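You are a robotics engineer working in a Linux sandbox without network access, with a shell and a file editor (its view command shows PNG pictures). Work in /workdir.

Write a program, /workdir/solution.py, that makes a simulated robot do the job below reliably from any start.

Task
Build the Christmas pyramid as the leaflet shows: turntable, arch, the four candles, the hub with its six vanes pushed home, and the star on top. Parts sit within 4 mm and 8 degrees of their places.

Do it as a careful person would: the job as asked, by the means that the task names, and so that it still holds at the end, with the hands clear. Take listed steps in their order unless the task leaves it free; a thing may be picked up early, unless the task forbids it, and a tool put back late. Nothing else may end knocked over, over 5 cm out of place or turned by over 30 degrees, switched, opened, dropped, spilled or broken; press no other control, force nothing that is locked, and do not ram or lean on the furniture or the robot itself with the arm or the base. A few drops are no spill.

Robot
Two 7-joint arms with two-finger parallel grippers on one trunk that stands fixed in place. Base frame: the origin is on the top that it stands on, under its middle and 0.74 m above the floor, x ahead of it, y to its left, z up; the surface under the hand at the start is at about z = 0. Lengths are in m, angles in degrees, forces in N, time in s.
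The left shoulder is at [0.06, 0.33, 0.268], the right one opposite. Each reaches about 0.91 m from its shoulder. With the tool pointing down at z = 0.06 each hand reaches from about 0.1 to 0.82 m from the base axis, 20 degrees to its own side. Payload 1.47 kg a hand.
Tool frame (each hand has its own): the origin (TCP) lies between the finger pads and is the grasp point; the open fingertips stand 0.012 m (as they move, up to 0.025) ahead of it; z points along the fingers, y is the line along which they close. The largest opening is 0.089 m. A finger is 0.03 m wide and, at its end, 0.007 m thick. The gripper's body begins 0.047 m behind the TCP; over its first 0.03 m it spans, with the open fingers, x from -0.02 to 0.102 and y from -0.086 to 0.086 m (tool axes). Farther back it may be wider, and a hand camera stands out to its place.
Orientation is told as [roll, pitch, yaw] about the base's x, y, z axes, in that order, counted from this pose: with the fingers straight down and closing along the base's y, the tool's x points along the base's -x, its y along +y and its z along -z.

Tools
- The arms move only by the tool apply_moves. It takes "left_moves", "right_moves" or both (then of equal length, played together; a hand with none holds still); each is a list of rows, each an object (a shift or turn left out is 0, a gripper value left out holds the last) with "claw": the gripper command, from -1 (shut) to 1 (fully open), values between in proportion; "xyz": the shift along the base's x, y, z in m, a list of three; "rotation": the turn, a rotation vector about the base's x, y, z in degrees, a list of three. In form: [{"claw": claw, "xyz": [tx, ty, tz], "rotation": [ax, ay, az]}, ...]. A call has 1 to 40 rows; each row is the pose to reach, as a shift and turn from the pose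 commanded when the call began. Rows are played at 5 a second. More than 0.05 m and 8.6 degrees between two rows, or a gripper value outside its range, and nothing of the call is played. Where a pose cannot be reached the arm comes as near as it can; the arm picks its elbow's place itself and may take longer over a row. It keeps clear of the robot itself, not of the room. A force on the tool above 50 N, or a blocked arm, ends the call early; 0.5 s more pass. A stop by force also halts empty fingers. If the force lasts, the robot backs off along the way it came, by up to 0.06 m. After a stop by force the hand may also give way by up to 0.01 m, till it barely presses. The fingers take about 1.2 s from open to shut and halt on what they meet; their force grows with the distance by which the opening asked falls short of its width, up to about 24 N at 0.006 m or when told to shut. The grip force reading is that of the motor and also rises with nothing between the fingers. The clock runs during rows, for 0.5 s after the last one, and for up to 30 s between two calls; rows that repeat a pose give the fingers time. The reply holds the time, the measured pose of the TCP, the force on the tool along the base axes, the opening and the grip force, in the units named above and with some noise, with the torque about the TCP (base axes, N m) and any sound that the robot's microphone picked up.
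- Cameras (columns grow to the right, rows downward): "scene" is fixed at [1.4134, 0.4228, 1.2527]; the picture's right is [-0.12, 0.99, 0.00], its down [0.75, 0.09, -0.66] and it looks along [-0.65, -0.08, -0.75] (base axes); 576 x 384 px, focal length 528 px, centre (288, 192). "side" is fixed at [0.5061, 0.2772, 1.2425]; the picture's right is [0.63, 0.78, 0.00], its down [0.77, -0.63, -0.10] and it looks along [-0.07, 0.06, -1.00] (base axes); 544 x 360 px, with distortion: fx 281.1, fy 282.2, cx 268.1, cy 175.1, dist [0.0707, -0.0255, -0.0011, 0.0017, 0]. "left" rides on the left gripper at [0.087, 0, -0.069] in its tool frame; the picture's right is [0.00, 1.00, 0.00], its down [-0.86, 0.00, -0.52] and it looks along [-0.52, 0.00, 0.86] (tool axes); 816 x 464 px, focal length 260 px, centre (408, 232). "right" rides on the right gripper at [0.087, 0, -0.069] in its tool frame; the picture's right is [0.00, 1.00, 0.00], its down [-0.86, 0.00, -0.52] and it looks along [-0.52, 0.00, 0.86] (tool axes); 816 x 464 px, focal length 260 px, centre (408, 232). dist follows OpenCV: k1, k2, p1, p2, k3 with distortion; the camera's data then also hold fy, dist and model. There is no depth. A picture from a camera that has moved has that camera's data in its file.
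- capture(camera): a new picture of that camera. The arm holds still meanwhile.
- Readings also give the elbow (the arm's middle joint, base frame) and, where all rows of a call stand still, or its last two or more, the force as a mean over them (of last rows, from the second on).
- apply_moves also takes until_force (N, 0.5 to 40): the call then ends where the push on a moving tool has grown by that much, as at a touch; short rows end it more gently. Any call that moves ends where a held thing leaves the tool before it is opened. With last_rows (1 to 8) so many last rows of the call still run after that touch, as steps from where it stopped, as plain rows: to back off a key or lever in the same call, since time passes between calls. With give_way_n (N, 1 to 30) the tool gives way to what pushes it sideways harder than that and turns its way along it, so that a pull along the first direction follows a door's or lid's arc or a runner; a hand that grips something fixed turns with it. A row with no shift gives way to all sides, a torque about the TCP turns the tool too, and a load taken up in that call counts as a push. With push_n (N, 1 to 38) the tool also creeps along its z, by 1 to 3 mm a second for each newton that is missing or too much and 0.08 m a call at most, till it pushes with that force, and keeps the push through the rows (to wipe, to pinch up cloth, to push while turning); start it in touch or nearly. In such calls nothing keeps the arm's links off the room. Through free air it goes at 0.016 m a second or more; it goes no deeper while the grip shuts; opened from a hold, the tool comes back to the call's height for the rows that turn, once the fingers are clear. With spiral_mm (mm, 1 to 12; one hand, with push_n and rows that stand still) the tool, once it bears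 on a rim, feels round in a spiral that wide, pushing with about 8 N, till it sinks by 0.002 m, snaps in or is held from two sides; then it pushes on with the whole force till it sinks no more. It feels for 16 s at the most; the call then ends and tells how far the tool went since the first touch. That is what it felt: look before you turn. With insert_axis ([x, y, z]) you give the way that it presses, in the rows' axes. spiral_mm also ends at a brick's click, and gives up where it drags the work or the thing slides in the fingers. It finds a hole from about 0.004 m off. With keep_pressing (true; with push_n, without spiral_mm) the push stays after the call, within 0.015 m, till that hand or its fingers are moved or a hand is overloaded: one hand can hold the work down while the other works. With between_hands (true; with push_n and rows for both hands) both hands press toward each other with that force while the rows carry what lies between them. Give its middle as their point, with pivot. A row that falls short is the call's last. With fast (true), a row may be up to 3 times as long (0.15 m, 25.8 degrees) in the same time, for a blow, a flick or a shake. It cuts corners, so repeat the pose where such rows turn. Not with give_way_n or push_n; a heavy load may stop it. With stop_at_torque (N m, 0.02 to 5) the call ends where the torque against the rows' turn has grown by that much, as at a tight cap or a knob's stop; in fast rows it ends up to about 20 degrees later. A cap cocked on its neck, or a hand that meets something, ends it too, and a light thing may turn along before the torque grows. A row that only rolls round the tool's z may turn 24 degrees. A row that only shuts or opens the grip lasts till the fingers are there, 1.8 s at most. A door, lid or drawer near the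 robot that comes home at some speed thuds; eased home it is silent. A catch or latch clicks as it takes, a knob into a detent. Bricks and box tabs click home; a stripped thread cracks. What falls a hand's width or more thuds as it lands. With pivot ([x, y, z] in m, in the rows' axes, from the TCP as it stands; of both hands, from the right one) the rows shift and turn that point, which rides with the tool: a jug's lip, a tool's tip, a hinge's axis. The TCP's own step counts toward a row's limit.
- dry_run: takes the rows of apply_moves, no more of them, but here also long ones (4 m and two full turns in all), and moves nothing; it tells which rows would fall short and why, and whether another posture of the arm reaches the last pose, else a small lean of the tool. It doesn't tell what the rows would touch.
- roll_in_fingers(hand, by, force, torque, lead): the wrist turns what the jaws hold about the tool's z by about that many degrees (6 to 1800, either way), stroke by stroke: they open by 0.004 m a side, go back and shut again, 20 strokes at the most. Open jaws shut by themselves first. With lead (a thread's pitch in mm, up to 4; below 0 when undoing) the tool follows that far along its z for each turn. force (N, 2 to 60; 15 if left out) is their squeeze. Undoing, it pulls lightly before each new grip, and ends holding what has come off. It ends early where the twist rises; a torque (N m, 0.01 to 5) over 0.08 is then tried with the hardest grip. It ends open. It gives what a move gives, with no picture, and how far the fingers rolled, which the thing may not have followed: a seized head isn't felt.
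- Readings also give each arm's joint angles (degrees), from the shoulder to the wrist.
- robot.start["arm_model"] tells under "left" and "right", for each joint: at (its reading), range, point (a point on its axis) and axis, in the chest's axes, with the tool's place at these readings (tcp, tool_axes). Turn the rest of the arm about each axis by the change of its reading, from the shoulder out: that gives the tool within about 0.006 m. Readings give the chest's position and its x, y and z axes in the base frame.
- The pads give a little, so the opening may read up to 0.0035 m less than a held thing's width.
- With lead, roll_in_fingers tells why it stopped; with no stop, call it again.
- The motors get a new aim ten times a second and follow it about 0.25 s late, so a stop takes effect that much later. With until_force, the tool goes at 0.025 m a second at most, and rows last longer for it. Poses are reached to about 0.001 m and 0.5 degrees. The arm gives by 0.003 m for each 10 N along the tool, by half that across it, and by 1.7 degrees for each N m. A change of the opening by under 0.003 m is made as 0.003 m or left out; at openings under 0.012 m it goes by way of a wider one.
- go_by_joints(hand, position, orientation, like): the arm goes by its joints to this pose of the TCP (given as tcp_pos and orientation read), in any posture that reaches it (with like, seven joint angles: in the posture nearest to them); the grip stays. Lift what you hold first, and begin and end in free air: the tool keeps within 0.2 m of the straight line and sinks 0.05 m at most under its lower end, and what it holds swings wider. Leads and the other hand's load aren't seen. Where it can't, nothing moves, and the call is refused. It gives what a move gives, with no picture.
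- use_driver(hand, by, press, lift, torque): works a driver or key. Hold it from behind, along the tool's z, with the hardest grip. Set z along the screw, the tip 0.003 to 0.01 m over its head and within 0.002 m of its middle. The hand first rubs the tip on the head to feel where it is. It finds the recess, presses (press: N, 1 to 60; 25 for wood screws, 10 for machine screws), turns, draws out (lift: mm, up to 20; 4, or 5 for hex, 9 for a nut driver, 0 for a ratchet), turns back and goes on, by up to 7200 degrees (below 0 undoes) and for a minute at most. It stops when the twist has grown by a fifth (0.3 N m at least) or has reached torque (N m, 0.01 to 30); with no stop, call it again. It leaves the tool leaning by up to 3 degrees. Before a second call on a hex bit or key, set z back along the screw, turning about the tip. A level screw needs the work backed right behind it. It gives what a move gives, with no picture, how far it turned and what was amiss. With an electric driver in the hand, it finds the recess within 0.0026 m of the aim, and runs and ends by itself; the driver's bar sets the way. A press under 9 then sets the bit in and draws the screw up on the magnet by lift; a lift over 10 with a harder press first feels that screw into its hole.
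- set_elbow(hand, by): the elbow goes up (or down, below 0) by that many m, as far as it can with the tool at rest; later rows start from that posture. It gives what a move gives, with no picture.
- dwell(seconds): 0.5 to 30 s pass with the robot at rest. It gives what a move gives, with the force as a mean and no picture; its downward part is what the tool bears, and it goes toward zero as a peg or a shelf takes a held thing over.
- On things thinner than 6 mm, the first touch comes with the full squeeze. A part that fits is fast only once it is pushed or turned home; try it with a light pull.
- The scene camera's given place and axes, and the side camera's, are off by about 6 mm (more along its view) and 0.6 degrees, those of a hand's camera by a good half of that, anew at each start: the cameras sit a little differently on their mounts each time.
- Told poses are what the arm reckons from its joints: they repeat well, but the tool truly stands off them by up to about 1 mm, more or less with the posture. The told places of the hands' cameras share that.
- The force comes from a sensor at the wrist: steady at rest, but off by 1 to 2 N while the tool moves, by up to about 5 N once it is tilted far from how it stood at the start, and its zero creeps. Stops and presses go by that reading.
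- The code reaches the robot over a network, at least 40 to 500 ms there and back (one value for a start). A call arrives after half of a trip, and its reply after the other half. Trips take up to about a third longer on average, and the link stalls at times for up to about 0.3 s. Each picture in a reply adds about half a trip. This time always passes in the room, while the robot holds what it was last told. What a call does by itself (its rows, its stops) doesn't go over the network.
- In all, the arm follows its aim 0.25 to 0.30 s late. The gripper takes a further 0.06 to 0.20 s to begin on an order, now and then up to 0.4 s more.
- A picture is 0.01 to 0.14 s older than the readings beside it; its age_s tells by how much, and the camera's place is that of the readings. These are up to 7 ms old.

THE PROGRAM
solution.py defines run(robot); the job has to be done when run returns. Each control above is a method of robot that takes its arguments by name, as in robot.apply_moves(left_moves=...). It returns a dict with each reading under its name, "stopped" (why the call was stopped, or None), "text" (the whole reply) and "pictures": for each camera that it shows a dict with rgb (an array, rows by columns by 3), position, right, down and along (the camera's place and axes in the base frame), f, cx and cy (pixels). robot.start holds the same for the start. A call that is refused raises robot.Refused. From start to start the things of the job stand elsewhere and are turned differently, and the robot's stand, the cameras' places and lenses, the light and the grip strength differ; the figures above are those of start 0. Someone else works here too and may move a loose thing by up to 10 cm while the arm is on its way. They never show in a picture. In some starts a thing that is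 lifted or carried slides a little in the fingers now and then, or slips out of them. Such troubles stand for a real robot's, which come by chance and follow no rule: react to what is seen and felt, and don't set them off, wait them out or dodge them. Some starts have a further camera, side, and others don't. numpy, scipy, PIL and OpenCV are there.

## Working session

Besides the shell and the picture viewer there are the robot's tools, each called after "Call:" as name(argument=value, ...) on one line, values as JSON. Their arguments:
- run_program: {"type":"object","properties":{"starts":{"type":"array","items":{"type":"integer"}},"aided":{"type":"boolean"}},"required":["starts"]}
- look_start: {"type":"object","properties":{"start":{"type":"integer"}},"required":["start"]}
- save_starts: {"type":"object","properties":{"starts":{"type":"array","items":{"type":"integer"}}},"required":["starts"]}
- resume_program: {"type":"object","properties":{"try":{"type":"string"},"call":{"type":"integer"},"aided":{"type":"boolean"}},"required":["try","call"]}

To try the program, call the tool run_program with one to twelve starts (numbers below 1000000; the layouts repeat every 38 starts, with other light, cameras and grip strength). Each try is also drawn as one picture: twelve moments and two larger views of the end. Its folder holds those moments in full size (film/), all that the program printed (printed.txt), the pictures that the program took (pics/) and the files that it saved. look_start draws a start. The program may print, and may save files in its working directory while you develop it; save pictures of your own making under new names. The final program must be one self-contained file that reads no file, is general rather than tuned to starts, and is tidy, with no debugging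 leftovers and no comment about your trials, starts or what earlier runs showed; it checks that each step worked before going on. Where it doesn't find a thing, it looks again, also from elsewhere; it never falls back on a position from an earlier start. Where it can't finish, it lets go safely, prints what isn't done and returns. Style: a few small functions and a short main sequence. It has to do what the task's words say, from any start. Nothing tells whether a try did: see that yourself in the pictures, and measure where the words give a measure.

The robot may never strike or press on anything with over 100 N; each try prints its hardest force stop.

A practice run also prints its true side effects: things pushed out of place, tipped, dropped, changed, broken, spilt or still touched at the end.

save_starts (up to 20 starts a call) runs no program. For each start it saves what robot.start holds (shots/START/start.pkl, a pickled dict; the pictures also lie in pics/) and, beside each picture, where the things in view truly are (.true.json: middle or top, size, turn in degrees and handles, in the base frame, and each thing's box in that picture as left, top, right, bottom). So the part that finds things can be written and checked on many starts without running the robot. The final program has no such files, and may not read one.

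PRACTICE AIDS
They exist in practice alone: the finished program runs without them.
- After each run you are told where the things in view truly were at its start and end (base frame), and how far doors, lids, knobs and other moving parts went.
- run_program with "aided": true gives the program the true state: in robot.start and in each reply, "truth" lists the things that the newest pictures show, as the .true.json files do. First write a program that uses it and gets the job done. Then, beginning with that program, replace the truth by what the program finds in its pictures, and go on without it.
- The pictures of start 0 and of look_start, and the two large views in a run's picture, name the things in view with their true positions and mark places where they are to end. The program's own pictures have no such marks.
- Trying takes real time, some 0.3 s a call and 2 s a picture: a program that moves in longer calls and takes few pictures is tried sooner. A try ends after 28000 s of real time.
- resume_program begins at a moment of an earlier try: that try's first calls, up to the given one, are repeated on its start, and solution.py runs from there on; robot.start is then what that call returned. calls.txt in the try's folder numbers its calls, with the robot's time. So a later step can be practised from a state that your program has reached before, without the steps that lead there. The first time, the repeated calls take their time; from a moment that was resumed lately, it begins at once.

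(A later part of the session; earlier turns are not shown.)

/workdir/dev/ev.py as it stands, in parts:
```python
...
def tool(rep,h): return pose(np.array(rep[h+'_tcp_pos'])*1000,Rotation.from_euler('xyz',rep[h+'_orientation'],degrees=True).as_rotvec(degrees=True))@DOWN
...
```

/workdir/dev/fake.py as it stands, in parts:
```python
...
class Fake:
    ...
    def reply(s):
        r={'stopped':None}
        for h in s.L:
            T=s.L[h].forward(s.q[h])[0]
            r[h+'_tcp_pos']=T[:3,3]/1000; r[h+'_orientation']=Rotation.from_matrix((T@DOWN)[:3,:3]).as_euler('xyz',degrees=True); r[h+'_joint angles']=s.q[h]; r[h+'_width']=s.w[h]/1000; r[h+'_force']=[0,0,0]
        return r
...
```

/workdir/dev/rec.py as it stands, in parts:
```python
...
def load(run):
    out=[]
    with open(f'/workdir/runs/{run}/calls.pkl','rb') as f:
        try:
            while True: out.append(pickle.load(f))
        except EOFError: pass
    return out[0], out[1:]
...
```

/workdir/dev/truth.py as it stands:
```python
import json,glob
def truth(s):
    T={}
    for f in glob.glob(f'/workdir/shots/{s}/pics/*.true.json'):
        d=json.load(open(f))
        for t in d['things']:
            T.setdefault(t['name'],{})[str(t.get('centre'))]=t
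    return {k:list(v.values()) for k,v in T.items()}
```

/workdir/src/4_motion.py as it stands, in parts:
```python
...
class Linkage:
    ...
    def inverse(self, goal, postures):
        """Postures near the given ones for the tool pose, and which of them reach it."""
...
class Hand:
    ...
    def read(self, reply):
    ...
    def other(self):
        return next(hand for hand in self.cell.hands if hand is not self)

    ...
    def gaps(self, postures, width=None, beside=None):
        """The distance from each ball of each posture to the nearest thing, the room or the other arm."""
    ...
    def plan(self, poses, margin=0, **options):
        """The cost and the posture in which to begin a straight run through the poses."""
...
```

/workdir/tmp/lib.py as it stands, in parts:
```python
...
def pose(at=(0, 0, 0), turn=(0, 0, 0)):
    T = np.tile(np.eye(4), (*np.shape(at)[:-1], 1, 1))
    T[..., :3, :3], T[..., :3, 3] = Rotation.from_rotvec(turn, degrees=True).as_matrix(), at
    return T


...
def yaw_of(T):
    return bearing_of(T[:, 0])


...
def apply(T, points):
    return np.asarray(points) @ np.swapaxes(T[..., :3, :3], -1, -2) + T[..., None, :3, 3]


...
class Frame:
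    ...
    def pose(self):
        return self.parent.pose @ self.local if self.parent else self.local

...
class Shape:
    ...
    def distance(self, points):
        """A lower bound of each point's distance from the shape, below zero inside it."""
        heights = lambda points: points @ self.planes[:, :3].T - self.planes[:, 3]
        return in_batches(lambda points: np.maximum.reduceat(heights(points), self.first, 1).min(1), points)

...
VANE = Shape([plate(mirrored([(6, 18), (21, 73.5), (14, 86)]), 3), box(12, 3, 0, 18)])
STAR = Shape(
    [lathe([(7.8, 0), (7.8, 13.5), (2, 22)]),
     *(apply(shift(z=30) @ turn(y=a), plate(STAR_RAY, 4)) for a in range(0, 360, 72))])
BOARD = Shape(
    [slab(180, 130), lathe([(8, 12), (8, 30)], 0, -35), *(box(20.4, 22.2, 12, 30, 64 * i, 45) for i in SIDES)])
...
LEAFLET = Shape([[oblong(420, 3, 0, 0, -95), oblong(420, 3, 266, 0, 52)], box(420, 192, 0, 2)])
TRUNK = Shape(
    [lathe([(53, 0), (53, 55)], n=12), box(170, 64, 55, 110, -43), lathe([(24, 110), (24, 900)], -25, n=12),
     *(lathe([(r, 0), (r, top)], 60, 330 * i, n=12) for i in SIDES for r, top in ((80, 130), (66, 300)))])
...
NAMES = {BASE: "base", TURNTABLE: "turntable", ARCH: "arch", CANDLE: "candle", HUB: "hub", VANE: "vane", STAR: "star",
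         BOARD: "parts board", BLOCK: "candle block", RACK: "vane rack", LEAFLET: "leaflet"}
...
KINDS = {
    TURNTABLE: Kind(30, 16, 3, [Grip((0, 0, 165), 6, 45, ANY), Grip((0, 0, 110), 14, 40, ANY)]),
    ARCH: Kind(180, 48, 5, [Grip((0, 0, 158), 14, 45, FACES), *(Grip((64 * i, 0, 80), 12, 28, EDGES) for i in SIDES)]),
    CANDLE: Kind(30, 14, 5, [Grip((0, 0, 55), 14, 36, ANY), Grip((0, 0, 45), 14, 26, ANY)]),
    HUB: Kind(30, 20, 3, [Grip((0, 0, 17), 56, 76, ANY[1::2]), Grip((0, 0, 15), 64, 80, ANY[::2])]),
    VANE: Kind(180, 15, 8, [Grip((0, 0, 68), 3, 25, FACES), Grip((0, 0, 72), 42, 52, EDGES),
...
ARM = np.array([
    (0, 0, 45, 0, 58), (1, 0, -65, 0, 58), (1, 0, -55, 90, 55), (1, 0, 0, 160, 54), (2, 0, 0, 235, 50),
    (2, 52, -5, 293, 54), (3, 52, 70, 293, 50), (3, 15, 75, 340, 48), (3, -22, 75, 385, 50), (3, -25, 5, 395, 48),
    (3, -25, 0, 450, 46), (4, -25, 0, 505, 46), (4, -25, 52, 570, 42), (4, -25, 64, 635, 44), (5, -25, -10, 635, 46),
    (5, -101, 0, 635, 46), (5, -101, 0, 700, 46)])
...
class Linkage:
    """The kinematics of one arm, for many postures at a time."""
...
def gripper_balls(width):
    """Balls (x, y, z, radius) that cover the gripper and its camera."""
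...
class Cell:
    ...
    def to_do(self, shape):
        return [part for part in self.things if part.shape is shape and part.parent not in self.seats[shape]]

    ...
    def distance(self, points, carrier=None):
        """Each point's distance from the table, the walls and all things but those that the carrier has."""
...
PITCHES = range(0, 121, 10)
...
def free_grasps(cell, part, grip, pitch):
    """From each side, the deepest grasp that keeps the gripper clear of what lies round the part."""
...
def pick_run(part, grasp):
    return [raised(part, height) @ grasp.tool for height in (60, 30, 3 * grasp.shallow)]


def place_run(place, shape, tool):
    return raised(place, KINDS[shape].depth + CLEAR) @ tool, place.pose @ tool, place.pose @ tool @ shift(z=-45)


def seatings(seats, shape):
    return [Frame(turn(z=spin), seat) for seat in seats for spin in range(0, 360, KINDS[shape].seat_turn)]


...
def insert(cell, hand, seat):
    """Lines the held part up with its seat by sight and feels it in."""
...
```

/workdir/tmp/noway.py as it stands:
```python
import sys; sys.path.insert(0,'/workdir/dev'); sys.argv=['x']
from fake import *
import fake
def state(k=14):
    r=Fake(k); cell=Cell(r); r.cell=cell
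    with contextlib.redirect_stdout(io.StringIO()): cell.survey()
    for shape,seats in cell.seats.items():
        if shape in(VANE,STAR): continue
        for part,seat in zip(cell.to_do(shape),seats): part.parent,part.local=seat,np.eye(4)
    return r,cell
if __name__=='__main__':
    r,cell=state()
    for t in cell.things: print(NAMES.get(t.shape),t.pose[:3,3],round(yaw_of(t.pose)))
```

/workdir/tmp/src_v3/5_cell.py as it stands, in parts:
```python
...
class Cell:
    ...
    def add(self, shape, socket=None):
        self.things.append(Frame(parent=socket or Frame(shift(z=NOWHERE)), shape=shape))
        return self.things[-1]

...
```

```bash
cd /workdir; cat > tmp/lean4.py <<'E'
import sys; sys.path.insert(0,'/workdir/tmp')
from lib import *
import pickle
np.set_printoptions(precision=3, suppress=True, linewidth=200)
M=pickle.load(open('tmp/motions.pkl','rb'))
def null(L,q):
    links=L.links(q); tool,joints=links[:,6]@L.tool,apply(links,L.points[:,None])[:,:,0]
    axes=(links[...,:3,:3]@L.axes[...,None])[...,0]
    J=np.dstack([np.cross(axes,tool[:,None,:3,3]-joints)/300,axes])[0]
    u,s,vt=np.linalg.svd(J.T); return vt[-1],s[-1]
for hand in('left','right'):
    D=[]
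    for run,(start,rows) in M.items():
        L=Linkage(start,hand); prev=np.array(start[hand+'_joint angles'])
        for name,kw,rep in rows:
            if isinstance(rep,str): continue
            q=np.array(rep[hand+'_joint angles'])
            if name=='go_by_joints' and kw['hand']==hand and not rep['stopped']:
                like=np.array(kw['like']); n,sv=null(L,like); D.append((like,q,n,prev,sv))
            prev=q
    like,q,n,prev,sv=map(np.array,zip(*D)); d=q-like; s=(d*n).sum(1); ok=np.abs(d).max(1)<25
    print(hand,len(D),ok.sum(),'off-null',np.percentile(norm(d-s[:,None]*n,axis=1),[50,90,99]),'s',np.percentile(np.abs(s),[50,90,99,100]))
    for nm,A in dict(rest=np.c_[n*like,n],one=np.c_[(n*like).sum(1),n],prev=np.c_[(n*like).sum(1),n,(n*(prev-like)).sum(1)]).items():
        w=np.ones(len(s))*ok
        for _ in range(10):
            c=np.linalg.lstsq(A*w[:,None],s*w,rcond=None)[0]; w=ok/np.sqrt(1+(A@c-s)**2)
        print(nm,c,'res',np.percentile(np.abs(A@c-s)[ok],[50,90,99,100]))
    for i in np.argsort(-np.abs(s))[:14]: print(like[i].round(),d[i].round(),n[i].round(2),s[i].round(1),(A@c)[i].round(1),sv[i].round(2))
print(L.low,L.high,start['arm_model']['left']['range'])
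E
OMP_NUM_THREADS=1 python tmp/lean4.py
```

```text
left 3295 3294 off-null [0.302 0.535 0.921] s [ 1.276  5.56  10.597 46.639]
rest [-0.057 -0.039 -0.063 -0.072 -0.008  0.016 -0.05   0.584  0.309  0.863 18.972 -0.646 -3.788 -0.74 ] res [ 0.565  3.161  9.699 29.686]
one [-0.055  0.231  1.426  0.352  4.857 -0.541  3.165 -0.391] res [ 0.588  3.231  9.782 29.604]
prev [-0.052  0.168  1.521  0.216  7.307 -0.633  3.785 -0.768  0.008] res [ 0.554  3.149  9.558 29.353]
[ 67.  38. -28. 101. -50. 135. 132.] [-27.  -3.  34.  -3.  -5.  12.  11.] [-0.56 -0.17  0.7  -0.05 -0.15  0.28  0.25] 46.6 0.1 0.48
[-22.   1.   0. 132.  -0.  47.  18.] [ 22.   0. -21.  -0.   0.  -0.  -0.] [-0.71 -0.    0.71  0.   -0.02 -0.    0.01] -30.4 -1.0 0.45
[-11.   1.   0. 133.  -0.  47.  26.] [ 16.   0. -16.  -0.   0.   0.   0.] [-0.71  0.    0.71  0.   -0.01 -0.    0.01] -23.0 -0.6 0.45
[ 45.   0. -78. 123.  27. 110. 150.] [-15.   0.  15.  -0.   0.   0.  -0.] [-0.71 -0.01  0.71  0.   -0.   -0.    0.  ] 21.6 5.3 0.1
[ 13.   2.  -0. 133.  -1.  46. -31.] [-15.   0.  15.  -0.  -0.   0.   0.] [-0.71 -0.    0.71 -0.   -0.03  0.    0.02] 21.2 0.7 0.45
[-18.   2.  -0. 131.   0.  47. -13.] [ 13.   0. -13.  -0.   0.   0.  -0.] [-0.7  -0.    0.71  0.   -0.04 -0.    0.03] -18.8 -0.8 0.45
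[ 13.   1.  -0. 132.  -1.  48. -31.] [-13.  -0.  13.   0.  -1.  -0.   0.] [-0.71 -0.    0.71 -0.   -0.02  0.    0.02] 18.4 0.7 0.45
[-10.   3.   0. 130.  -0.  47.  28.] [ 13.   0. -13.  -0.   1.   0.  -1.] [-0.7   0.    0.71  0.   -0.05  0.    0.04] -18.1 -0.6 0.45
[-16.   2.   0. 131.  -0.  47.  26.] [ 12.  -0. -12.   0.   1.  -0.  -0.] [-0.71  0.    0.71  0.   -0.03 -0.    0.02] -17.6 -0.8 0.45
[-64.   7.  32.  55. -24.  81.  60.] [ 11.  -0. -13.  -1.   3.  -0.  -1.] [ 0.61 -0.05 -0.77  0.01  0.18 -0.04 -0.07] 17.0 4.0 0.15
[ 11.   2.  -3. 117.   0.  61. -38.] [-12.   0.  12.  -0.  -1.   0.   1.] [-0.7  -0.    0.71  0.   -0.03 -0.    0.02] 16.7 0.7 0.42
[ 13.   0.  -1. 134.   0.  46. -33.] [-12.   0.  12.  -0.  -0.   0.   0.] [-0.71 -0.    0.71  0.   -0.   -0.    0.  ] 16.4 0.7 0.45
[110. -73. -16. 131. -17. 119. 166.] [-12.   3.   2.   1.   3.  -3. -10.] [ 0.72 -0.18 -0.09 -0.05 -0.16  0.2   0.61] -16.4 -11.8 0.58
[ 13.   2.  -0. 133.  -1.  46. -32.] [-11.   0.  11.  -0.  -1.   0.   0.] [-0.71 -0.    0.71 -0.   -0.03  0.    0.02] 15.9 0.7 0.45
right 1176 1176 off-null [0.364 0.722 1.423] s [ 1.537  6.28  17.331 32.637]
rest [ -0.062   0.013  -0.084  -1.154   0.074   0.195  -0.046  -0.419   1.355  -0.696  73.203  -0.624 -35.92   -0.076] res [ 0.617  4.527 14.487 29.528]
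one [-0.051 -0.362  3.298  0.169  8.641  1.266  1.873  3.053] res [ 0.679  4.564 14.454 29.541]
prev [-0.046 -0.96   4.089 -0.433 -2.022  0.061  0.687  1.371  0.008] res [ 0.642  4.589 14.273 29.564]
[ 75.  -1.   0. 117.   0.  64.  30.] [-23.  -0.  23.  -0.   1.   0.  -0.] [ 0.71 -0.   -0.7   0.   -0.02 -0.    0.01] -32.6 -3.1 0.42
[ 75.  -1.   0. 116.   0.  65.  30.] [-23.   0.  22.  -0.   1.   0.  -0.] [ 0.71  0.   -0.7   0.   -0.02 -0.    0.01] -31.8 -3.0 0.42
[ 82.   3.   1. 105. -41.  63. -95.] [-14.   0.  14.  -0.  -1.   0.   0.] [-0.7   0.    0.72 -0.   -0.04  0.02  0.02] 19.8 3.5 0.39
[ 82.  -2.   0. 117.   0.  65.  52.] [-14.   0.  14.  -0.   0.   0.  -0.] [ 0.71  0.   -0.7  -0.   -0.03  0.    0.02] -19.7 -3.2 0.42
[ 82.   3.   1. 103. -41.  65. -96.] [-13.   0.  13.  -0.  -1.   1.   0.] [-0.7   0.    0.72 -0.   -0.04  0.02  0.02] 18.8 3.5 0.39
[ 82.   2.   1. 105. -41.  63. -95.] [-13.  -0.  13.   0.  -1.   0.   0.] [-0.7   0.    0.71 -0.   -0.03  0.02  0.02] 18.6 3.5 0.39
[ 82.   2.   1. 105. -41.  64. -97.] [-13.   0.  13.  -0.  -1.   0.   0.] [-0.7   0.    0.71 -0.   -0.02  0.01  0.01] 18.0 3.5 0.39
[ 70.  -1.   0. 115.   0.  66.  31.] [-13.   0.  13.   0.   0.  -0.   0.] [-0.71  0.    0.7  -0.    0.01  0.   -0.01] 17.9 2.8 0.42
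[ 82.   2.   1. 105. -41.  63. -95.] [-12.   0.  13.  -0.  -1.   0.   0.] [-0.7   0.    0.71 -0.   -0.03  0.02  0.02] 17.9 3.5 0.39
[ 82.   2.   1. 106. -41.  63. -96.] [-12.  -0.  13.  -0.  -0.   0.   0.] [-0.7   0.    0.71 -0.   -0.02  0.01  0.01] 17.7 3.5 0.39
[ 70.  -1.   0. 115.  -0.  66.  21.] [-12.   0.  12.  -0.   0.   0.  -0.] [-0.71 -0.    0.7   0.    0.01 -0.   -0.01] 17.6 2.8 0.41
[ 82.   2.   1. 105. -41.  63. -96.] [-12.   0.  13.  -0.  -0.   0.   0.] [-0.7   0.    0.71 -0.   -0.03  0.01  0.02] 17.5 3.5 0.39
[ 82.   2.   1. 106. -41.  63. -96.] [-12.   0.  12.  -0.  -1.   0.   1.] [-0.7   0.    0.71 -0.   -0.03  0.01  0.02] 17.3 3.5 0.39
[ 82.   2.   1. 104. -40.  64. -96.] [-12.   0.  12.  -0.  -1.   0.   0.] [-0.7   0.    0.71 -0.   -0.03  0.02  0.02] 17.0 3.5 0.39
[-175. -100. -175.   27. -175.  -95. -166.] [175. 118. 175. 181. 175. 166. 166.] [[-175.0, 175.0], [-116.0, 118.0], [-175.0, 175.0], [-3.0, 181.0], [-175.0, 175.0], [-95.0, 178.0], [-175.0, 175.0]]
```

```bash
cd /workdir; for d in runs/*_start*; do k=${d##*start}; if [ $((k % 38)) -eq 31 ]; then echo $d $(grep -c . $d/log.txt 2>/dev/null) $(grep -h "choose star" $d/log.txt 2>/dev/null | head -3) $(tail -30 $d/log.txt 2>/dev/null| grep -E "The pyr|Not done"); fi; done; N=$(grep -n "choose star" runs/040_start449/log.txt | sed -n 3p | cut -d: -f1); tail -n +$N runs/040_start449/log.txt | grep -vE "capture|see|REFUSED|maybe|go_by_j" | cut -c1-170 | head -50; python - <<'E'
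import sys; sys.path.insert(0,'/workdir/dev')
from truth import truth
for k in range(38):
    T=truth(k); print(k,*[(n[8:11],[round(v*1000) for v in T[n][0]['centre'][:2]]) for n in ('pyramid star','pyramid turntable','pyramid hub') if n in T and T[n][0]['centre'][1]>.14 and T[n][0]['centre'][0]<.35], end='; ')
E
```

```text
runs/018_start69 17
runs/027_start69 24
runs/028_start69 602 choose star left 278 pitch 30 grip 1 pad [ 0. 10.] 32 The pyramid is built.
runs/031_start31 67 Not done, as the leaflet is not to be seen. Not in place: turntable, arch, candle, candle, candle, candle, hub, vane, vane, vane, vane, vane, vane, star.
runs/040_start449 1671 choose star left 291 pitch 20 grip 1 pad [ 0. 10.] 26 choose star left 507 pitch 20 grip 1 pad [ 0. 10.] 26 choose star left 795 pitch 20 grip 1 pad [ 0. 10.] 26 Not done, as too many things went wrong. Not in place: star.
choose star left 795 pitch 20 grip 1 pad [ 0. 10.] 26
Trying again, as the left arm finds no way.
===== star
nothing suits
nothing suits
   [726 4240s/18.1] apply_m left t=1849.8 [148.7 209.2 244.2] [33.3, -19.4, 136.2] F [0.3, -1.3, -0.3] w 0.0  
Trying again, as the left arm finds no way.
===== star
nothing suits
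nothing suits
Trying again, as the left arm finds no way.
===== star
nothing suits
nothing suits
Trying again, as the left arm finds no way.
===== star
nothing suits
nothing suits
Trying again, as the left arm finds no way.
===== star
nothing suits
nothing suits
Trying again, as the left arm finds no way.
===== star
nothing suits
nothing suits
Trying again, as the left arm finds no way.
===== star
nothing suits
nothing suits
Trying again, as the left arm finds no way.
===== star
nothing suits
nothing suits
Trying again, as the left arm finds no way.
===== star
nothing suits
nothing suits
Trying again, as the left arm finds no way.
===== star
nothing suits
nothing suits
Trying again, as the left arm finds no way.
===== star
nothing suits
nothing suits
Trying again, as the left arm finds no way.
===== star
nothing suits
nothing suits
0; 1; 2; 3; 4; 5; 6; 7; 8; 9; 10 ('tur', [153, 219]); 11; 12 ('sta', [126, 158]); 13; 14 ('tur', [96, 178]); 15; 16; 17; 18 ('tur', [156, 214]); 19; 20 ('tur', [129, 181]); 21; 22 ('tur', [105, 160]); 23 ('tur', [123, 189]); 24 ('tur', [116, 175]); 25; 26 ('tur', [130, 184]); 27; 28; 29; 30; 31 ('sta', [189, 322]); 32 ('tur', [155, 223]); 33; 34 ('tur', [124, 188]); 35; 36; 37; 
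```

```bash
cd /workdir; cat > tmp/star31.py <<'E'
import sys; sys.path.insert(0,'/workdir/tmp')
from noway import *
r,cell=state(31)
for v,s in zip(cell.to_do(VANE),cell.seats[VANE]): v.parent=s
for h in cell.hands: r.q[h.name]=h.parked.astype(float); h.read(r.reply())
star=cell.to_do(STAR)[0]; places=seatings(cell.seats[STAR],STAR)
print(star.pose[:3,3],yaw_of(star.pose),[ (NAMES[t.shape],t.pose[:2,3].round(),round(yaw_of(t.pose))) for t in cell.loose if t.shape in(LEAFLET,BOARD)])
for gi,grip in enumerate(KINDS[STAR].grips):
  for pitch in PITCHES[:8]:
    for grasp in free_grasps(cell,star,grip,pitch):
      for hand in cell.hands:
        run=pick_run(star,grasp); c,q=hand.plan(run,width=grip.opening,beside=hand.other.parked)
        c2=min(hand.plan(place_run(p,STAR,grasp.tool),4,width=grip.opening,beside=hand.other.parked)[0] for p in places)
        c3,q3=hand.plan(run,-30,width=grip.opening,beside=hand.other.parked)
        if q3 is None or np.isinf(c3): continue
        G=np.array([hand.gaps(hand.linkage.inverse(T,q3)[0],width=grip.opening,beside=hand.other.parked)[0] for T in run]).min(0)
        print(gi,pitch,(run[0][:3,2]).round(1),hand.name,'pick',np.round(c),'place',np.round(c2),q3.round(),'gap',G.min().round(),G.argmin()+3)
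E
OMP_NUM_THREADS=1 python tmp/star31.py; N=$(grep -n "===== star" runs/028_start69/log.txt | head -1 | cut -d: -f1); sed -n "$N,$((N+18))p" runs/028_start69/log.txt | grep -vE "capture|see"| cut -c1-200
```

```text
[189. 322.   0.] 59.99999999999999 [('leaflet', array([369., 578.]), 48), ('parts board', array([224.,  77.]), 53)]
1 10 [-0.2  0.1 -1. ] right pick inf place 16.0 [ 35.  85.  95.  71. -80.  89. 137.] gap -27.0 13
1 20 [-0.3  0.2 -0.9] left pick 208.0 place 7.0 [-48. -94.  67. 169.  49. 105. -72.] gap 4.0 28
1 20 [-0.3  0.2 -0.9] right pick 139.0 place 17.0 [ 29.  90.  98.  75. -78.  84. 135.] gap 3.0 32
1 30 [-0.4  0.3 -0.9] left pick inf place 8.0 [ 11. -32.   5. 167.  -5.  74. -12.] gap -12.0 15
1 30 [-0.4  0.3 -0.9] right pick inf place 18.0 [ 33.  56.  53.  83. -16.  51. 108.] gap -12.0 15
1 30 [-0.4  0.3 -0.9] left pick inf place 20.0 [-44. -67.  65. 164.  35.  90. 124.] gap -11.0 16
1 30 [-0.4  0.3 -0.9] right pick inf place 10.0 [ 35.  54.  51.  83. -12.  51. -74.] gap -11.0 16
===== star
choose star left 278 pitch 30 grip 1 pad [ 0. 10.] 32
   [381 1632s/4.5] go_by_j right t=670.0 [ 369.5 -385.1  391.1] [-0.1, 0.1, 151.6] F [0.5, -0.3, -0.6] w 76.4 [-10 -30   0 118   0  92  18] 
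   [382 1633s/1.5] apply_m left t=671.5 [440.7 354.5 210.7] [-92.1, 38.1, -20.0] F [0.5, -0.2, -0.7] w 52.0  
   [383 1636s/1.8] go_by_j left t=673.5 [381.6 419.2 285.1] [-45.2, 24.1, -0.6] F [-0.1, -0.1, -0.2] w 52.0 [-25   4 -10 109  26 110 153] 
   [384 1638s/2.0] go_by_j left t=675.3 [371.  129.3 352.4] [-90.9, 17.5, -40.0] F [1.0, -0.3, -0.9] w 52.0 [ 14  12 -18 115  63 126 151] 
   [385 1642s/4.1] go_by_j left t=679.3 [194.7 317.1 175. ] [0.1, -30.1, 149.7] F [0.0, -0.4, 0.1] w 52.0 [ 13 -40   4 160  -5  90 -14] 
   [386 1643s/1.1] go_by_j left t=680.4 [194.1 316.9 104.3] [0.1, -30.3, 149.8] F [0.2, -0.4, 0.2] w 52.0 [ 12 -32   5 167  -5  74 -12] 
   [388 1647s/2.3] apply_m left t=682.9 [193.7 318.8  69.4] [0.1, -30.1, 149.8] F [0.0, -0.5, 0.2] w 52.0  
   [390 1652s/3.1] apply_m left t=686.1 [192.3 318.8  44.5] [0.1, -30.1, 149.8] F [0.1, -0.2, -0.2] w 52.0  
   [391 1654s/2.5] apply_m left t=688.0 [192.3 318.8  44.5] [0.1, -30.1, 149.7] F [-0.3, -0.4, -0.1] w 39.6  
   [392 1657s/3.0] apply_m left t=690.4 [192.9 319.   81.6] [0.1, -30.1, 149.7] F [-0.3, -0.7, -0.4] w 39.6  
   [393 1662s/3.1] go_by_j left t=693.0 [193.1 318.9 151.9] [0.1, -30.1, 149.8] F [-0.2, -0.2, -0.2] w 39.6 [ 12 -39   4 163  -5  85 -14] 
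   [394 1663s/1.5] go_by_j left t=694.1 [193.5 319.2 231.5] [0.1, -30.1, 149.8] F [-0.2, -0.4, -0.3] w 39.6 [ 12 -44   4 152  -5 101 -15] 
   [395 1665s/2.1] go_by_j left t=695.8 [483.9 288.8 314.4] [-32.1, -21.6, 122.7] F [-0.1, -0.5, 0.2] w 39.6 [-16 -19  35 127 -30  66 -34] 
```

```bash
cd /workdir; cat > tmp/selfc.py <<'E'
import sys; sys.path.insert(0,'/workdir/tmp')
from lib import *
import pickle
np.set_printoptions(precision=0, suppress=True, linewidth=200)
M=pickle.load(open('tmp/motions.pkl','rb')); acc=[];ref=[]
for run,(start,rows) in M.items():
    LL={h:Linkage(start,h) for h in('left','right')}; last=start
    def g(h,Q,w):
        L=LL[h]; links=L.links(Q); c=gripper_balls(w)
        C=np.hstack([apply(links[:,ARM[:,0]],L.balls)[:,:,0],apply(links[:,6]@L.tool,c[:,:3])]); R=np.r_[ARM[:,4],c[:,3]]
        tr=(TRUNK.distance(C.reshape(-1,3)).reshape(len(C),-1)-R)
        own=norm(C[:,13:,None]-C[:,None,:5],axis=3)-R[13:,None]-R[:5]
        return np.array([tr[:,4:13].min(),tr[:,13:17].min(),tr[:,17:].min(),own[:,:4].min(),own[:,4:].min()])
    for name,kw,rep in rows:
        if name=='go_by_joints':
            h=kw['hand']; q0=np.array(last[h+'_joint angles']); w=np.clip(last[h+'_width']*1000,0,89)
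            if isinstance(rep,str):
                if np.abs(q0-kw['like']).max()<25: ref.append((g(h,np.linspace(q0,kw['like'],6),w),run[-4:],q0,np.array(kw['like'])))
            else: acc.append((g(h,np.linspace(q0,rep[h+'_joint angles'],8)[1:],w),run[-4:],q0,np.array(rep[h+'_joint angles'])))
        if not isinstance(rep,str): last=rep
A=np.array([a[0] for a in acc]); print('cols: trunk-arm, trunk-wrist, trunk-gripper, own-wrist, own-gripper')
for j in range(5): print(j,np.sort(A[:,j])[:24])
seen=set()
for r in ref:
    k=r[1],(r[3]//12).tobytes()
    if k not in seen and sum(s[0]==r[1] for s in seen)<9: seen.add(k); print(*r)
E
OMP_NUM_THREADS=1 python tmp/selfc.py
```

```text
cols: trunk-arm, trunk-wrist, trunk-gripper, own-wrist, own-gripper
0 [-1. -1. -1. -1. -1. -1. -1. -1. -1. -1. -1. -1. -1. -1. -0. -0. -0. -0. -0. -0. -0. -0. -0. -0.]
1 [ 5. 12. 14. 14. 17. 18. 21. 22. 24. 25. 26. 28. 29. 29. 30. 30. 31. 32. 32. 33. 33. 34. 34. 34.]
2 [17. 17. 18. 18. 19. 19. 21. 21. 23. 24. 24. 24. 25. 25. 25. 25. 25. 25. 25. 25. 25. 25. 25. 26.]
3 [39. 41. 54. 66. 67. 69. 74. 77. 80. 81. 81. 83. 84. 84. 84. 85. 86. 87. 87. 87. 89. 89. 89. 89.]
4 [-10. -10. -10. -10. -10. -10. -10. -10. -10. -10. -10. -10. -10. -10. -10. -10. -10. -10.  -9.  -9.  -9.  -9.  -9.  -9.]
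[ 68. 395. 244. 325. 368.] t384 [ 28.  48.   7.  79.  80. 104.  30.] [ 34.  59.   1.  72.  99. 109.  52.]
[106.  38.  25. 130. 161.] t442 [121. -34. -17. 150. 123. -20.  48.] [102. -30.  -8. 143.  99.   4.  50.]
[ 70. 368. 251. 292. 163.] t449 [-37.  47.  10.  68.  32. 156. -20.] [-23.  62.  -2.  75.  38. 156. -39.]
[66. 79. 50. 73.  5.] t449 [-38. -53.  48. 154.  41. 120. -62.] [-51. -42.  40. 152.  37. 136. -65.]
[66. 79. 61. 74. 12.] t449 [-38. -53.  48. 154.  41. 120. -62.] [-44. -48.  44. 153.  39. 128. -63.]
[41. 54. 43. 51.  9.] t449 [-38. -53.  48. 154.  41. 120. -62.] [-43. -73.  57. 161.  45. 112. -67.]
[67. 68. 54. 63. 10.] t449 [-38. -53.  48. 154.  41. 120. -62.] [-41. -63.  53. 158.  43. 116. -64.]
[ 66.  94.  30. 109. -23.] t449 [-46. -44.  46. 142.  34. 121. -62.] [-41. -51.  32. 146.  24. 129. -67.]
[ 78. 119.  61. 118.  11.] t449 [-46. -44.  46. 142.  34. 121. -62.] [-43. -47.  39. 144.  29. 125. -64.]
[ 68. 102.  21. 126. -14.] t449 [-40. -43.  39. 144.  31. 121. -60.] [-37. -51.  25. 138.  21. 138. -63.]
[ 78. 109.  50. 126.  -5.] t449 [-40. -43.  39. 144.  31. 121. -60.] [-39. -47.  32. 141.  26. 129. -62.]
```

```bash
cd /workdir; wc -l src/*.py; cat dev/mk.sh; cat src/4_motion.py
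```

```text
  252 src/1_geometry.py
   75 src/2_things.py
  317 src/3_sight.py
  308 src/4_motion.py
  262 src/5_cell.py
  407 src/6_job.py
 1621 total
#!/bin/bash
# [DROP=dict] [ONLY=tuple] mk.sh [run calls]: development build, optionally fast-forwarding through the first calls of a recorded try
cd /workdir
cat src/[1-6]*.py dev/tail.py > solution.py
cat src/[1-6]*.py > tmp/lib.py
if [ -n "$1" ]; then sed -i "s#^REPLAY = .*#REPLAY = ('/workdir/runs/$1/calls.pkl', $2)#" solution.py; fi
if [ -n "$DROP" ]; then sed -i "s#^DROP = .*#DROP = $DROP#" solution.py; fi
if [ -n "$ONLY" ]; then sed -i "s#^ONLY = .*#ONLY = $ONLY#" solution.py; fi
python -m py_compile solution.py
# ---------------------------------------------------------------- arms

OPEN = 89
HOME = np.array([0, -30, 0, 118, 0, 92, 0])

# Balls (link, x, y, z, radius) that cover an arm as it stands straight up from its shoulder.
ARM = np.array([
    (0, 0, 45, 0, 58), (1, 0, -65, 0, 58), (1, 0, -55, 90, 55), (1, 0, 0, 160, 54), (2, 0, 0, 235, 50),
    (2, 52, -5, 293, 54), (3, 52, 70, 293, 50), (3, 15, 75, 340, 48), (3, -22, 75, 385, 50), (3, -25, 5, 395, 48),
    (3, -25, 0, 450, 46), (4, -25, 0, 505, 46), (4, -25, 52, 570, 42), (4, -25, 64, 635, 44), (5, -25, -10, 635, 46),
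    (5, -101, 0, 635, 46), (5, -101, 0, 700, 46)])
SHOULDER = 3  # so many of the balls are the shoulder
ELBOW_ROOM = 20  # the robot itself keeps about this much more round an arm's links


class Linkage:
    """The kinematics of one arm, for many postures at a time."""

    def __init__(self, start, name):
        model = start["arm_model"][name]
        chest = pose_of_axes(np.multiply(start["chest position"], 1000), start["chest axes"])
        self.zero, (self.low, self.high) = np.array(model["at"]), np.array(model["range"], float).T
        self.low[1], self.low[3], self.high[5] = -100, 27, 166  # short of lying back, stretching and folding right up
        self.low[6], self.high[6] = -166, 166
        self.points = apply(chest, np.multiply(model["point"], 1000))
        self.axes = unit(np.array(model["axis"]) @ chest[:3, :3].T)
        self.tool = chest @ pose_of_axes(np.multiply(model["tcp"], 1000), model["tool_axes"])
        self.screws = np.zeros((7, 4, 4))
        self.screws[:, :3, :3] = np.cross(np.eye(3), self.axes[:, None])
        self.screws[:, :3, 3] = np.cross(self.points, self.axes)
        self.balls = apply(inv(self.links(np.zeros(7))[0, ARM[:, 0]]), self.points[0] + ARM[:, None, 1:4])

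    def links(self, postures):
        """How each posture moves each link."""
        angle = np.radians(np.atleast_2d(postures) - self.zero)[..., None, None]
        T = np.eye(4) + np.sin(angle) * self.screws + (1 - np.cos(angle)) * (self.screws @ self.screws)
        for i in range(1, 7):
            T[:, i] = T[:, i - 1] @ T[:, i]
        return T

    def forward(self, postures):
        return self.links(postures)[:, 6] @ self.tool

    def inverse(self, goal, postures):
        """Postures near the given ones for the tool pose, and which of them reach it."""
        postures, barred = np.array(postures, float, ndmin=2), False
        for _ in range(30):
            links = self.links(postures)
            tool, joints = links[:, 6] @ self.tool, apply(links, self.points[:, None])[:, :, 0]
            axes = (links[..., :3, :3] @ self.axes[..., None])[..., 0]
            error = np.c_[(goal - tool)[:, :3, 3] / 300, np.radians(turn_of(goal @ inv(tool)))]
            reached = norm(error, axis=1) < 1e-3
            if reached.all():
                break
            J = np.dstack([np.cross(axes, tool[:, None, :3, 3] - joints) / 300, axes]) * np.where(barred, 0.1, 1)
            step = np.degrees(J @ np.linalg.solve(J.mT @ J + 1e-3 * np.eye(6), error[..., None]))[..., 0]
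            wanted = postures + step / np.maximum(1, np.abs(step).max(1, keepdims=True) / 30)
            postures = wanted.clip(self.low + 6, self.high - 6)
            barred = (postures != wanted)[..., None]
        return postures, reached

    def seeds(self, goal):
        """Postures from which the inverse finds the different ways to reach the goal."""
        bearing = bearing_of(goal[:3, 3] - self.points[0]) * self.axes[0, 2]
        return np.array([(bearing - swing, 0, swing, 100, roll, 80, wrist)
                         for swing in (-60, 0, 60) for roll in (-80, 0, 80) for wrist in (-120, 0, 120)])

    def strain(self, postures):
        """A cost for twisted postures, a straight arm and joints near their limits."""
        room = np.minimum(postures - self.low, self.high - postures)
        return 0.5 * np.abs(postures[:, 2]) + 0.2 * np.abs(postures[:, 4]) + 3 * np.maximum(25 - room, 0).sum(1)


def tip_ahead(width):
    """How far the fingertips stand ahead of the TCP at this opening."""
    return np.sqrt(55 ** 2 - (width / 2 - 8.9) ** 2) - 30.1


def fingers_shape(width):
    tip = tip_ahead(width)
    pad = mirrored([(15.3, tip - 37), (15.3, tip - 1.4), (13.9, tip)])
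    shape = Shape([*(plate(pad, 6.8, (width / 2 + 3.9) * i) for i in SIDES),
                   *(box(18, 5.6, tip - 37, tip - 10, 0, (width / 2 + 10.1) * i) for i in SIDES)])
    shape.sharp[:] = False
    return shape


def gripper_shape(width):
    """The knuckles and the housing, a little oversized."""
    tip = tip_ahead(width)
    knuckles = [[oblong(36, 20, tip - 24, 0, (width / 2 + 10) * i), oblong(36, 50, -60, 0, (width / 4 + 35) * i)]
                for i in SIDES]
    return Shape([*knuckles, [oblong(58, 102, -47), oblong(76, 102, -70), oblong(76, 102, -200)]])


def gripper_balls(width):
    """Balls (x, y, z, radius) that cover the gripper and its camera."""
    tip, half = tip_ahead(width), width / 2
    side = [*((x, half + 3.5, tip - 5, 5) for x in (-10.5, 0, 10.5)),
            *((x, half + 4.5, tip - z, 7) for x in (-8, 8) for z in (16, 29)), (0, half + 9, tip - 19, 9),
            (0, half + 9, tip - 38, 15), (0, half / 2 + 30, -38, 19), (0, half / 2 + 36, -60, 24),
            (0, 22, -75, 31), (0, 16, -100, 38), (0, 10, -130, 40)]
    middle = [(-38, 0, -100, 22), (-38, 0, -125, 22), (86, 0, -70, 24), (74, 0, -105, 14), (56, 0, -132, 16)]
    return np.array(middle + [(x, y * i, z, r) for x, y, z, r in side for i in SIDES])


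def crowding(gaps):
    """A cost for the gaps between a posture's balls and their surroundings."""
    return (np.maximum(25 - gaps, 0) ** 2 / 50 + 100 * np.maximum(3 - gaps, 0)).sum(-1)


class Hand:
    """One arm with its gripper and camera."""

    def __init__(self, cell, name, parking):
        self.cell, self.name, self.linkage = cell, name, Linkage(cell.robot.start, name)
        self.parked = np.r_[parking, HOME[1:]]
        self.mount, self.gains, self.opening, self.shunned = CAMERA, 1, OPEN, []
        self.held = self.origin = self.anchored = self.stood = None
        self.tool = Frame()
        self.grip, self.fingers, self.housing = (Frame(parent=self.tool) for _ in range(3))
        self.read(cell.robot.start)

    def read(self, reply):
        reading = lambda key: np.array(reply[f"{self.name}_{key}"])
        orientation = Rotation.from_euler("xyz", reading("orientation"), degrees=True).as_rotvec(degrees=True)
        self.tool.local = pose(reading("tcp_pos") * 1000, orientation) @ DOWN
        self.posture, self.width = reading("joint angles"), np.clip(reading("width") * 1000, 0, OPEN)
        self.load = -reading("force")[2]
        self.fingers.shape, self.housing.shape = fingers_shape(self.width - 2), gripper_shape(self.width)
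        return reply

    @property
    def other(self):
        return next(hand for hand in self.cell.hands if hand is not self)

    @property
    def waiting(self):
        """The posture in which this arm waits while the other one works."""
        return self.posture if self.anchored else self.parked

    def look(self):
        picture = self.cell.robot.capture(camera=self.name)["pictures"][self.name]
        grippers = [part for hand in self.cell.hands for part in (hand.fingers, hand.housing)]
        view = View(picture, self.mount, self.gains, grippers)
        self.tool.local = view.tool
        return view

    def calibrate(self, views):
        """Finds the camera's colour cast, and how it sits, from the open fingers: they stay dark in all views."""
        view = View({**views[0].picture, "rgb": np.max([view.picture["rgb"] for view in views], 0)})
        fingers = [Frame(view.tool, shape=fingers_shape(self.width))]
        scan([view], fingers, [], view.camera, (12, 12, 24, 0, 0, 0), 1.2)
        fit([view], fingers, [], {view.camera: (5, 5, 5, 0.15, 0.15, 0.15)}, (2, 1.5, 1.5))
        self.mount, self.gains = inv(view.tool) @ view.camera.pose, white_balance(views)
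        return [View(view.picture, self.mount, self.gains, view.robot_parts) for view in views]

    def balls(self, postures, width=None):
        """Centres and radii of balls that cover the arm, the gripper and what it holds."""
        links = self.linkage.links(postures)
        carried = gripper_balls(self.width if width is None else width)
        if self.held and width is None:
            points = apply(inv(self.tool.pose) @ self.held.pose, self.held.shape.points)
            points = points[one_per_cell(points, 12)]
            carried = np.vstack([carried, np.c_[points, np.full(len(points), 4)]])
        arm = apply(links[:, ARM[:, 0]], self.linkage.balls)[:, :, 0]
        return np.hstack([arm, apply(links[:, 6] @ self.linkage.tool, carried[:, :3])]), np.r_[ARM[:, 4], carried[:, 3]]

    def gaps(self, postures, width=None, beside=None):
        """The distance from each ball of each posture to the nearest thing, the room or the other arm."""
        centres, radii = self.balls(postures, width)
        others, other_radii = self.other.balls(self.other.posture if beside is None else beside)
        wider = lambda radii: radii + ELBOW_ROOM * (np.arange(len(radii)) < len(ARM))
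        points = centres[:, SHOULDER:].reshape(-1, 3)
        to_arm = np.min([(cdist(points, each) - wider(other_radii)).min(1) for each in others], 0)
        return np.minimum(self.cell.distance(points, self.tool).reshape(len(centres), -1) - radii[SHOULDER:],
                          to_arm.reshape(len(centres), -1) - wider(radii)[SHOULDER:])

    def plan(self, poses, margin=0, **options):
        """The cost and the posture in which to begin a straight run through the poses."""
        postures, reached = self.linkage.inverse(poses[0], [self.posture, *self.linkage.seeds(poses[0])])
        if not reached.any():
            return np.inf, None
        first = postures = postures[reached]
        cost = 0.1 * np.abs(first - self.posture).max(1) + 60 * (poses[0][2, 0] < -0.5)
        cost += sum(200 * (np.abs(first - posture)[:, :6].max(1) < 12) for posture in self.shunned)
        for goal in poses:
            postures, reached = self.linkage.inverse(goal, postures)
            gaps = self.gaps(postures, **options)
            effort = (crowding(gaps) + self.linkage.strain(postures)) / len(poses)
            cost += np.where(reached & (gaps.min(1) > margin), effort, np.inf)
        return cost.min(), first[cost.argmin()]

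    def leg_cost(self, start, end):
        """A cost for the straight way in joint space: best clear of all things, with a load low and over the table."""
        postures = np.linspace(start, end, 3 + int(np.abs(end - start).max() / 3))
        gaps, tool = self.gaps(postures), self.linkage.forward(postures)[:, :3, 3]
        centres, radii = self.balls(postures)
        low = (centres[..., 2] - radii < self.cell.unknown_height)[1:, SHOULDER:]
        blind = (norm(np.diff(centres[:, SHOULDER:, :2], axis=0), axis=2) * low).max(1).sum()
        sag = min(tool[0, 2], tool[-1, 2]) - tool[:, 2].min()
        swing = norm(tool - np.linspace(tool[0], tool[-1], len(tool)), axis=1).max()
        barred = (gaps < np.minimum(gaps[0], gaps[-1]).clip(None, 4) - 2).any() or sag > 40 or swing > 170
        cost = np.inf if barred else 3 * crowding(gaps - 5).sum() + 30 * blind
        if self.held:
            near_edge = np.maximum(30 + tool[:, 2] / 2 - inset(self.cell.table, tool), 0)
            cost += max(0, tool[:, 2].max() - 400) + near_edge.sum() / 4
        return cost

    def route(self, goal, refused):
        """Postures that lead from the present one to the goal, over the top of the things, if any do."""
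        stops = [self.posture, goal]
        for posture in stops[:2]:
            tool = self.linkage.forward(posture)[0]
            for way in (*np.outer((70, 150, 260), UP), -70 * tool[:3, 2], *ring(60, 80, n=6)):
                stops += [p for p, reached in zip(*self.linkage.inverse(shift(*way) @ tool, posture)) if reached]
        for share in (0, 0.5, 1):
            between = (1 - share) * self.posture + share * goal
            folded = np.r_[between[0] + between[2], HOME[1:6], between[6]]
            stops += [folded, (between + folded) / 2]
        detours = np.tile(stops, (3, 1)) + np.random.default_rng(0).normal(0, 20, (3 * len(stops), 7))
        detours = detours.clip(self.linkage.low + 10, self.linkage.high - 10)
        detours = detours[self.gaps(detours).min(1) > 25]
        stops, tolls = [*stops, *detours], [40] * len(stops) + [150] * len(detours)
        cost, checked = cdist(stops, stops, "chebyshev") + tolls, set()
        while True:
            total, previous = dijkstra(cost, indices=0, return_predecessors=True)
            if np.isinf(total[1]):
                return []
            path = [1]
            while path[0] != 0:
                path.insert(0, previous[path[0]])
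            legs = set(zip(path, path[1:])) - checked
            if not legs:
                return [stops[i] for i in path[1:]]
            for i, j in legs:
                barred = any(np.abs(np.r_[stops[i], stops[j]] - leg).max() < 8 for leg in refused)
                cost[i, j] += np.inf if barred else self.leg_cost(stops[i], stops[j])
            checked |= legs

    def leg(self, posture, halvings=2):
        """Goes straight by the joints to the posture, in halves if the robot won't do it in one."""
        tool = self.linkage.forward(posture)[0]
        orientation = Rotation.from_matrix((tool @ DOWN)[:3, :3]).as_euler("xyz", degrees=True)
        try:
            if self.command("go_by_joints", hand=self.name, position=list(tool[:3, 3] / 1000),
                            orientation=list(orientation), like=list(posture)):
                raise NoWay(f"the {self.name} arm was stopped on its way")
        except self.cell.robot.Refused:
            if not halvings:
                raise
            for stop in ((self.posture + posture) / 2, posture):
                self.leg(stop, halvings - 1)

    def travel(self, goal):
        """Goes to the posture, keeping clear of everything. If it can't, that posture is shunned."""
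        refused = []
        while len(refused) < 4 and (postures := self.route(goal, refused)):
            try:
                for posture in postures:
                    self.leg(posture)
                return
            except self.cell.robot.Refused:
                refused.append(np.r_[self.posture, posture])
        self.shunned.append(goal)
        raise NoWay(f"the {self.name} arm finds no way")

    def go(self, *poses, **options):
        """Travels to the first pose, in a posture that suits the others too."""
        cost, posture = self.plan(poses, **options)
        if np.isinf(cost):
            raise NoWay(f"the {self.name} hand can't get there")
        self.travel(posture)

    def park(self):
        """Folds the arm away over its own side of the table, unless it steadies the work."""
        if not self.anchored and np.abs(self.posture - self.parked)[:6].max() > 8:
            self.travel(np.r_[self.parked[:6], np.clip(self.posture[6], -120, 120)])

    def command(self, tool, **arguments):
        reply = getattr(self.cell.robot, tool)(**arguments)
        for hand in self.cell.hands:
            hand.read(reply)
        for hand in self.cell.hands:
            if hand.held and (hand.width < 1 or f"({hand.name} hand): the held thing left" in str(reply["stopped"])):
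                part, hand.held, hand.anchored = hand.held, None, None
                raise Missing(part, "slipped out of the fingers")
        return reply["stopped"]

    def move(self, goal, step=5, force=5, pressing=False):
        """Brings the held part, or else the tool, straight to the goal, by so many mm a row.

        It presses with that force all the way, or else stops on meeting it and tells so.
        Turns too small for the arm to follow are left out.
        """
        now = (self.held or self.tool).pose
        way, turning, pivot = (goal - now)[:3, 3], turn_of(goal @ inv(now)), (now - self.tool.pose)[:3, 3]
        turning *= norm(turning) > 0.8
        count = int(min(38, max(norm(way) / step, norm(turning) / 6))) + 1
        rows = [{"xyz": list(way * i / count / 1000), "rotation": list(turning * i / count)}
                for i in [*range(1, count + 1), count]]
        arguments = {f"{self.name}_moves": rows, "push_n" if pressing else "until_force": force}
        return self.command("apply_moves", pivot=list(pivot / 1000), **arguments)

    def jaws(self, width):
        if abs(width - self.width) > 1:
            self.command("apply_moves", **{f"{self.name}_moves": [{"claw": 2 * width / OPEN - 1}]})
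```

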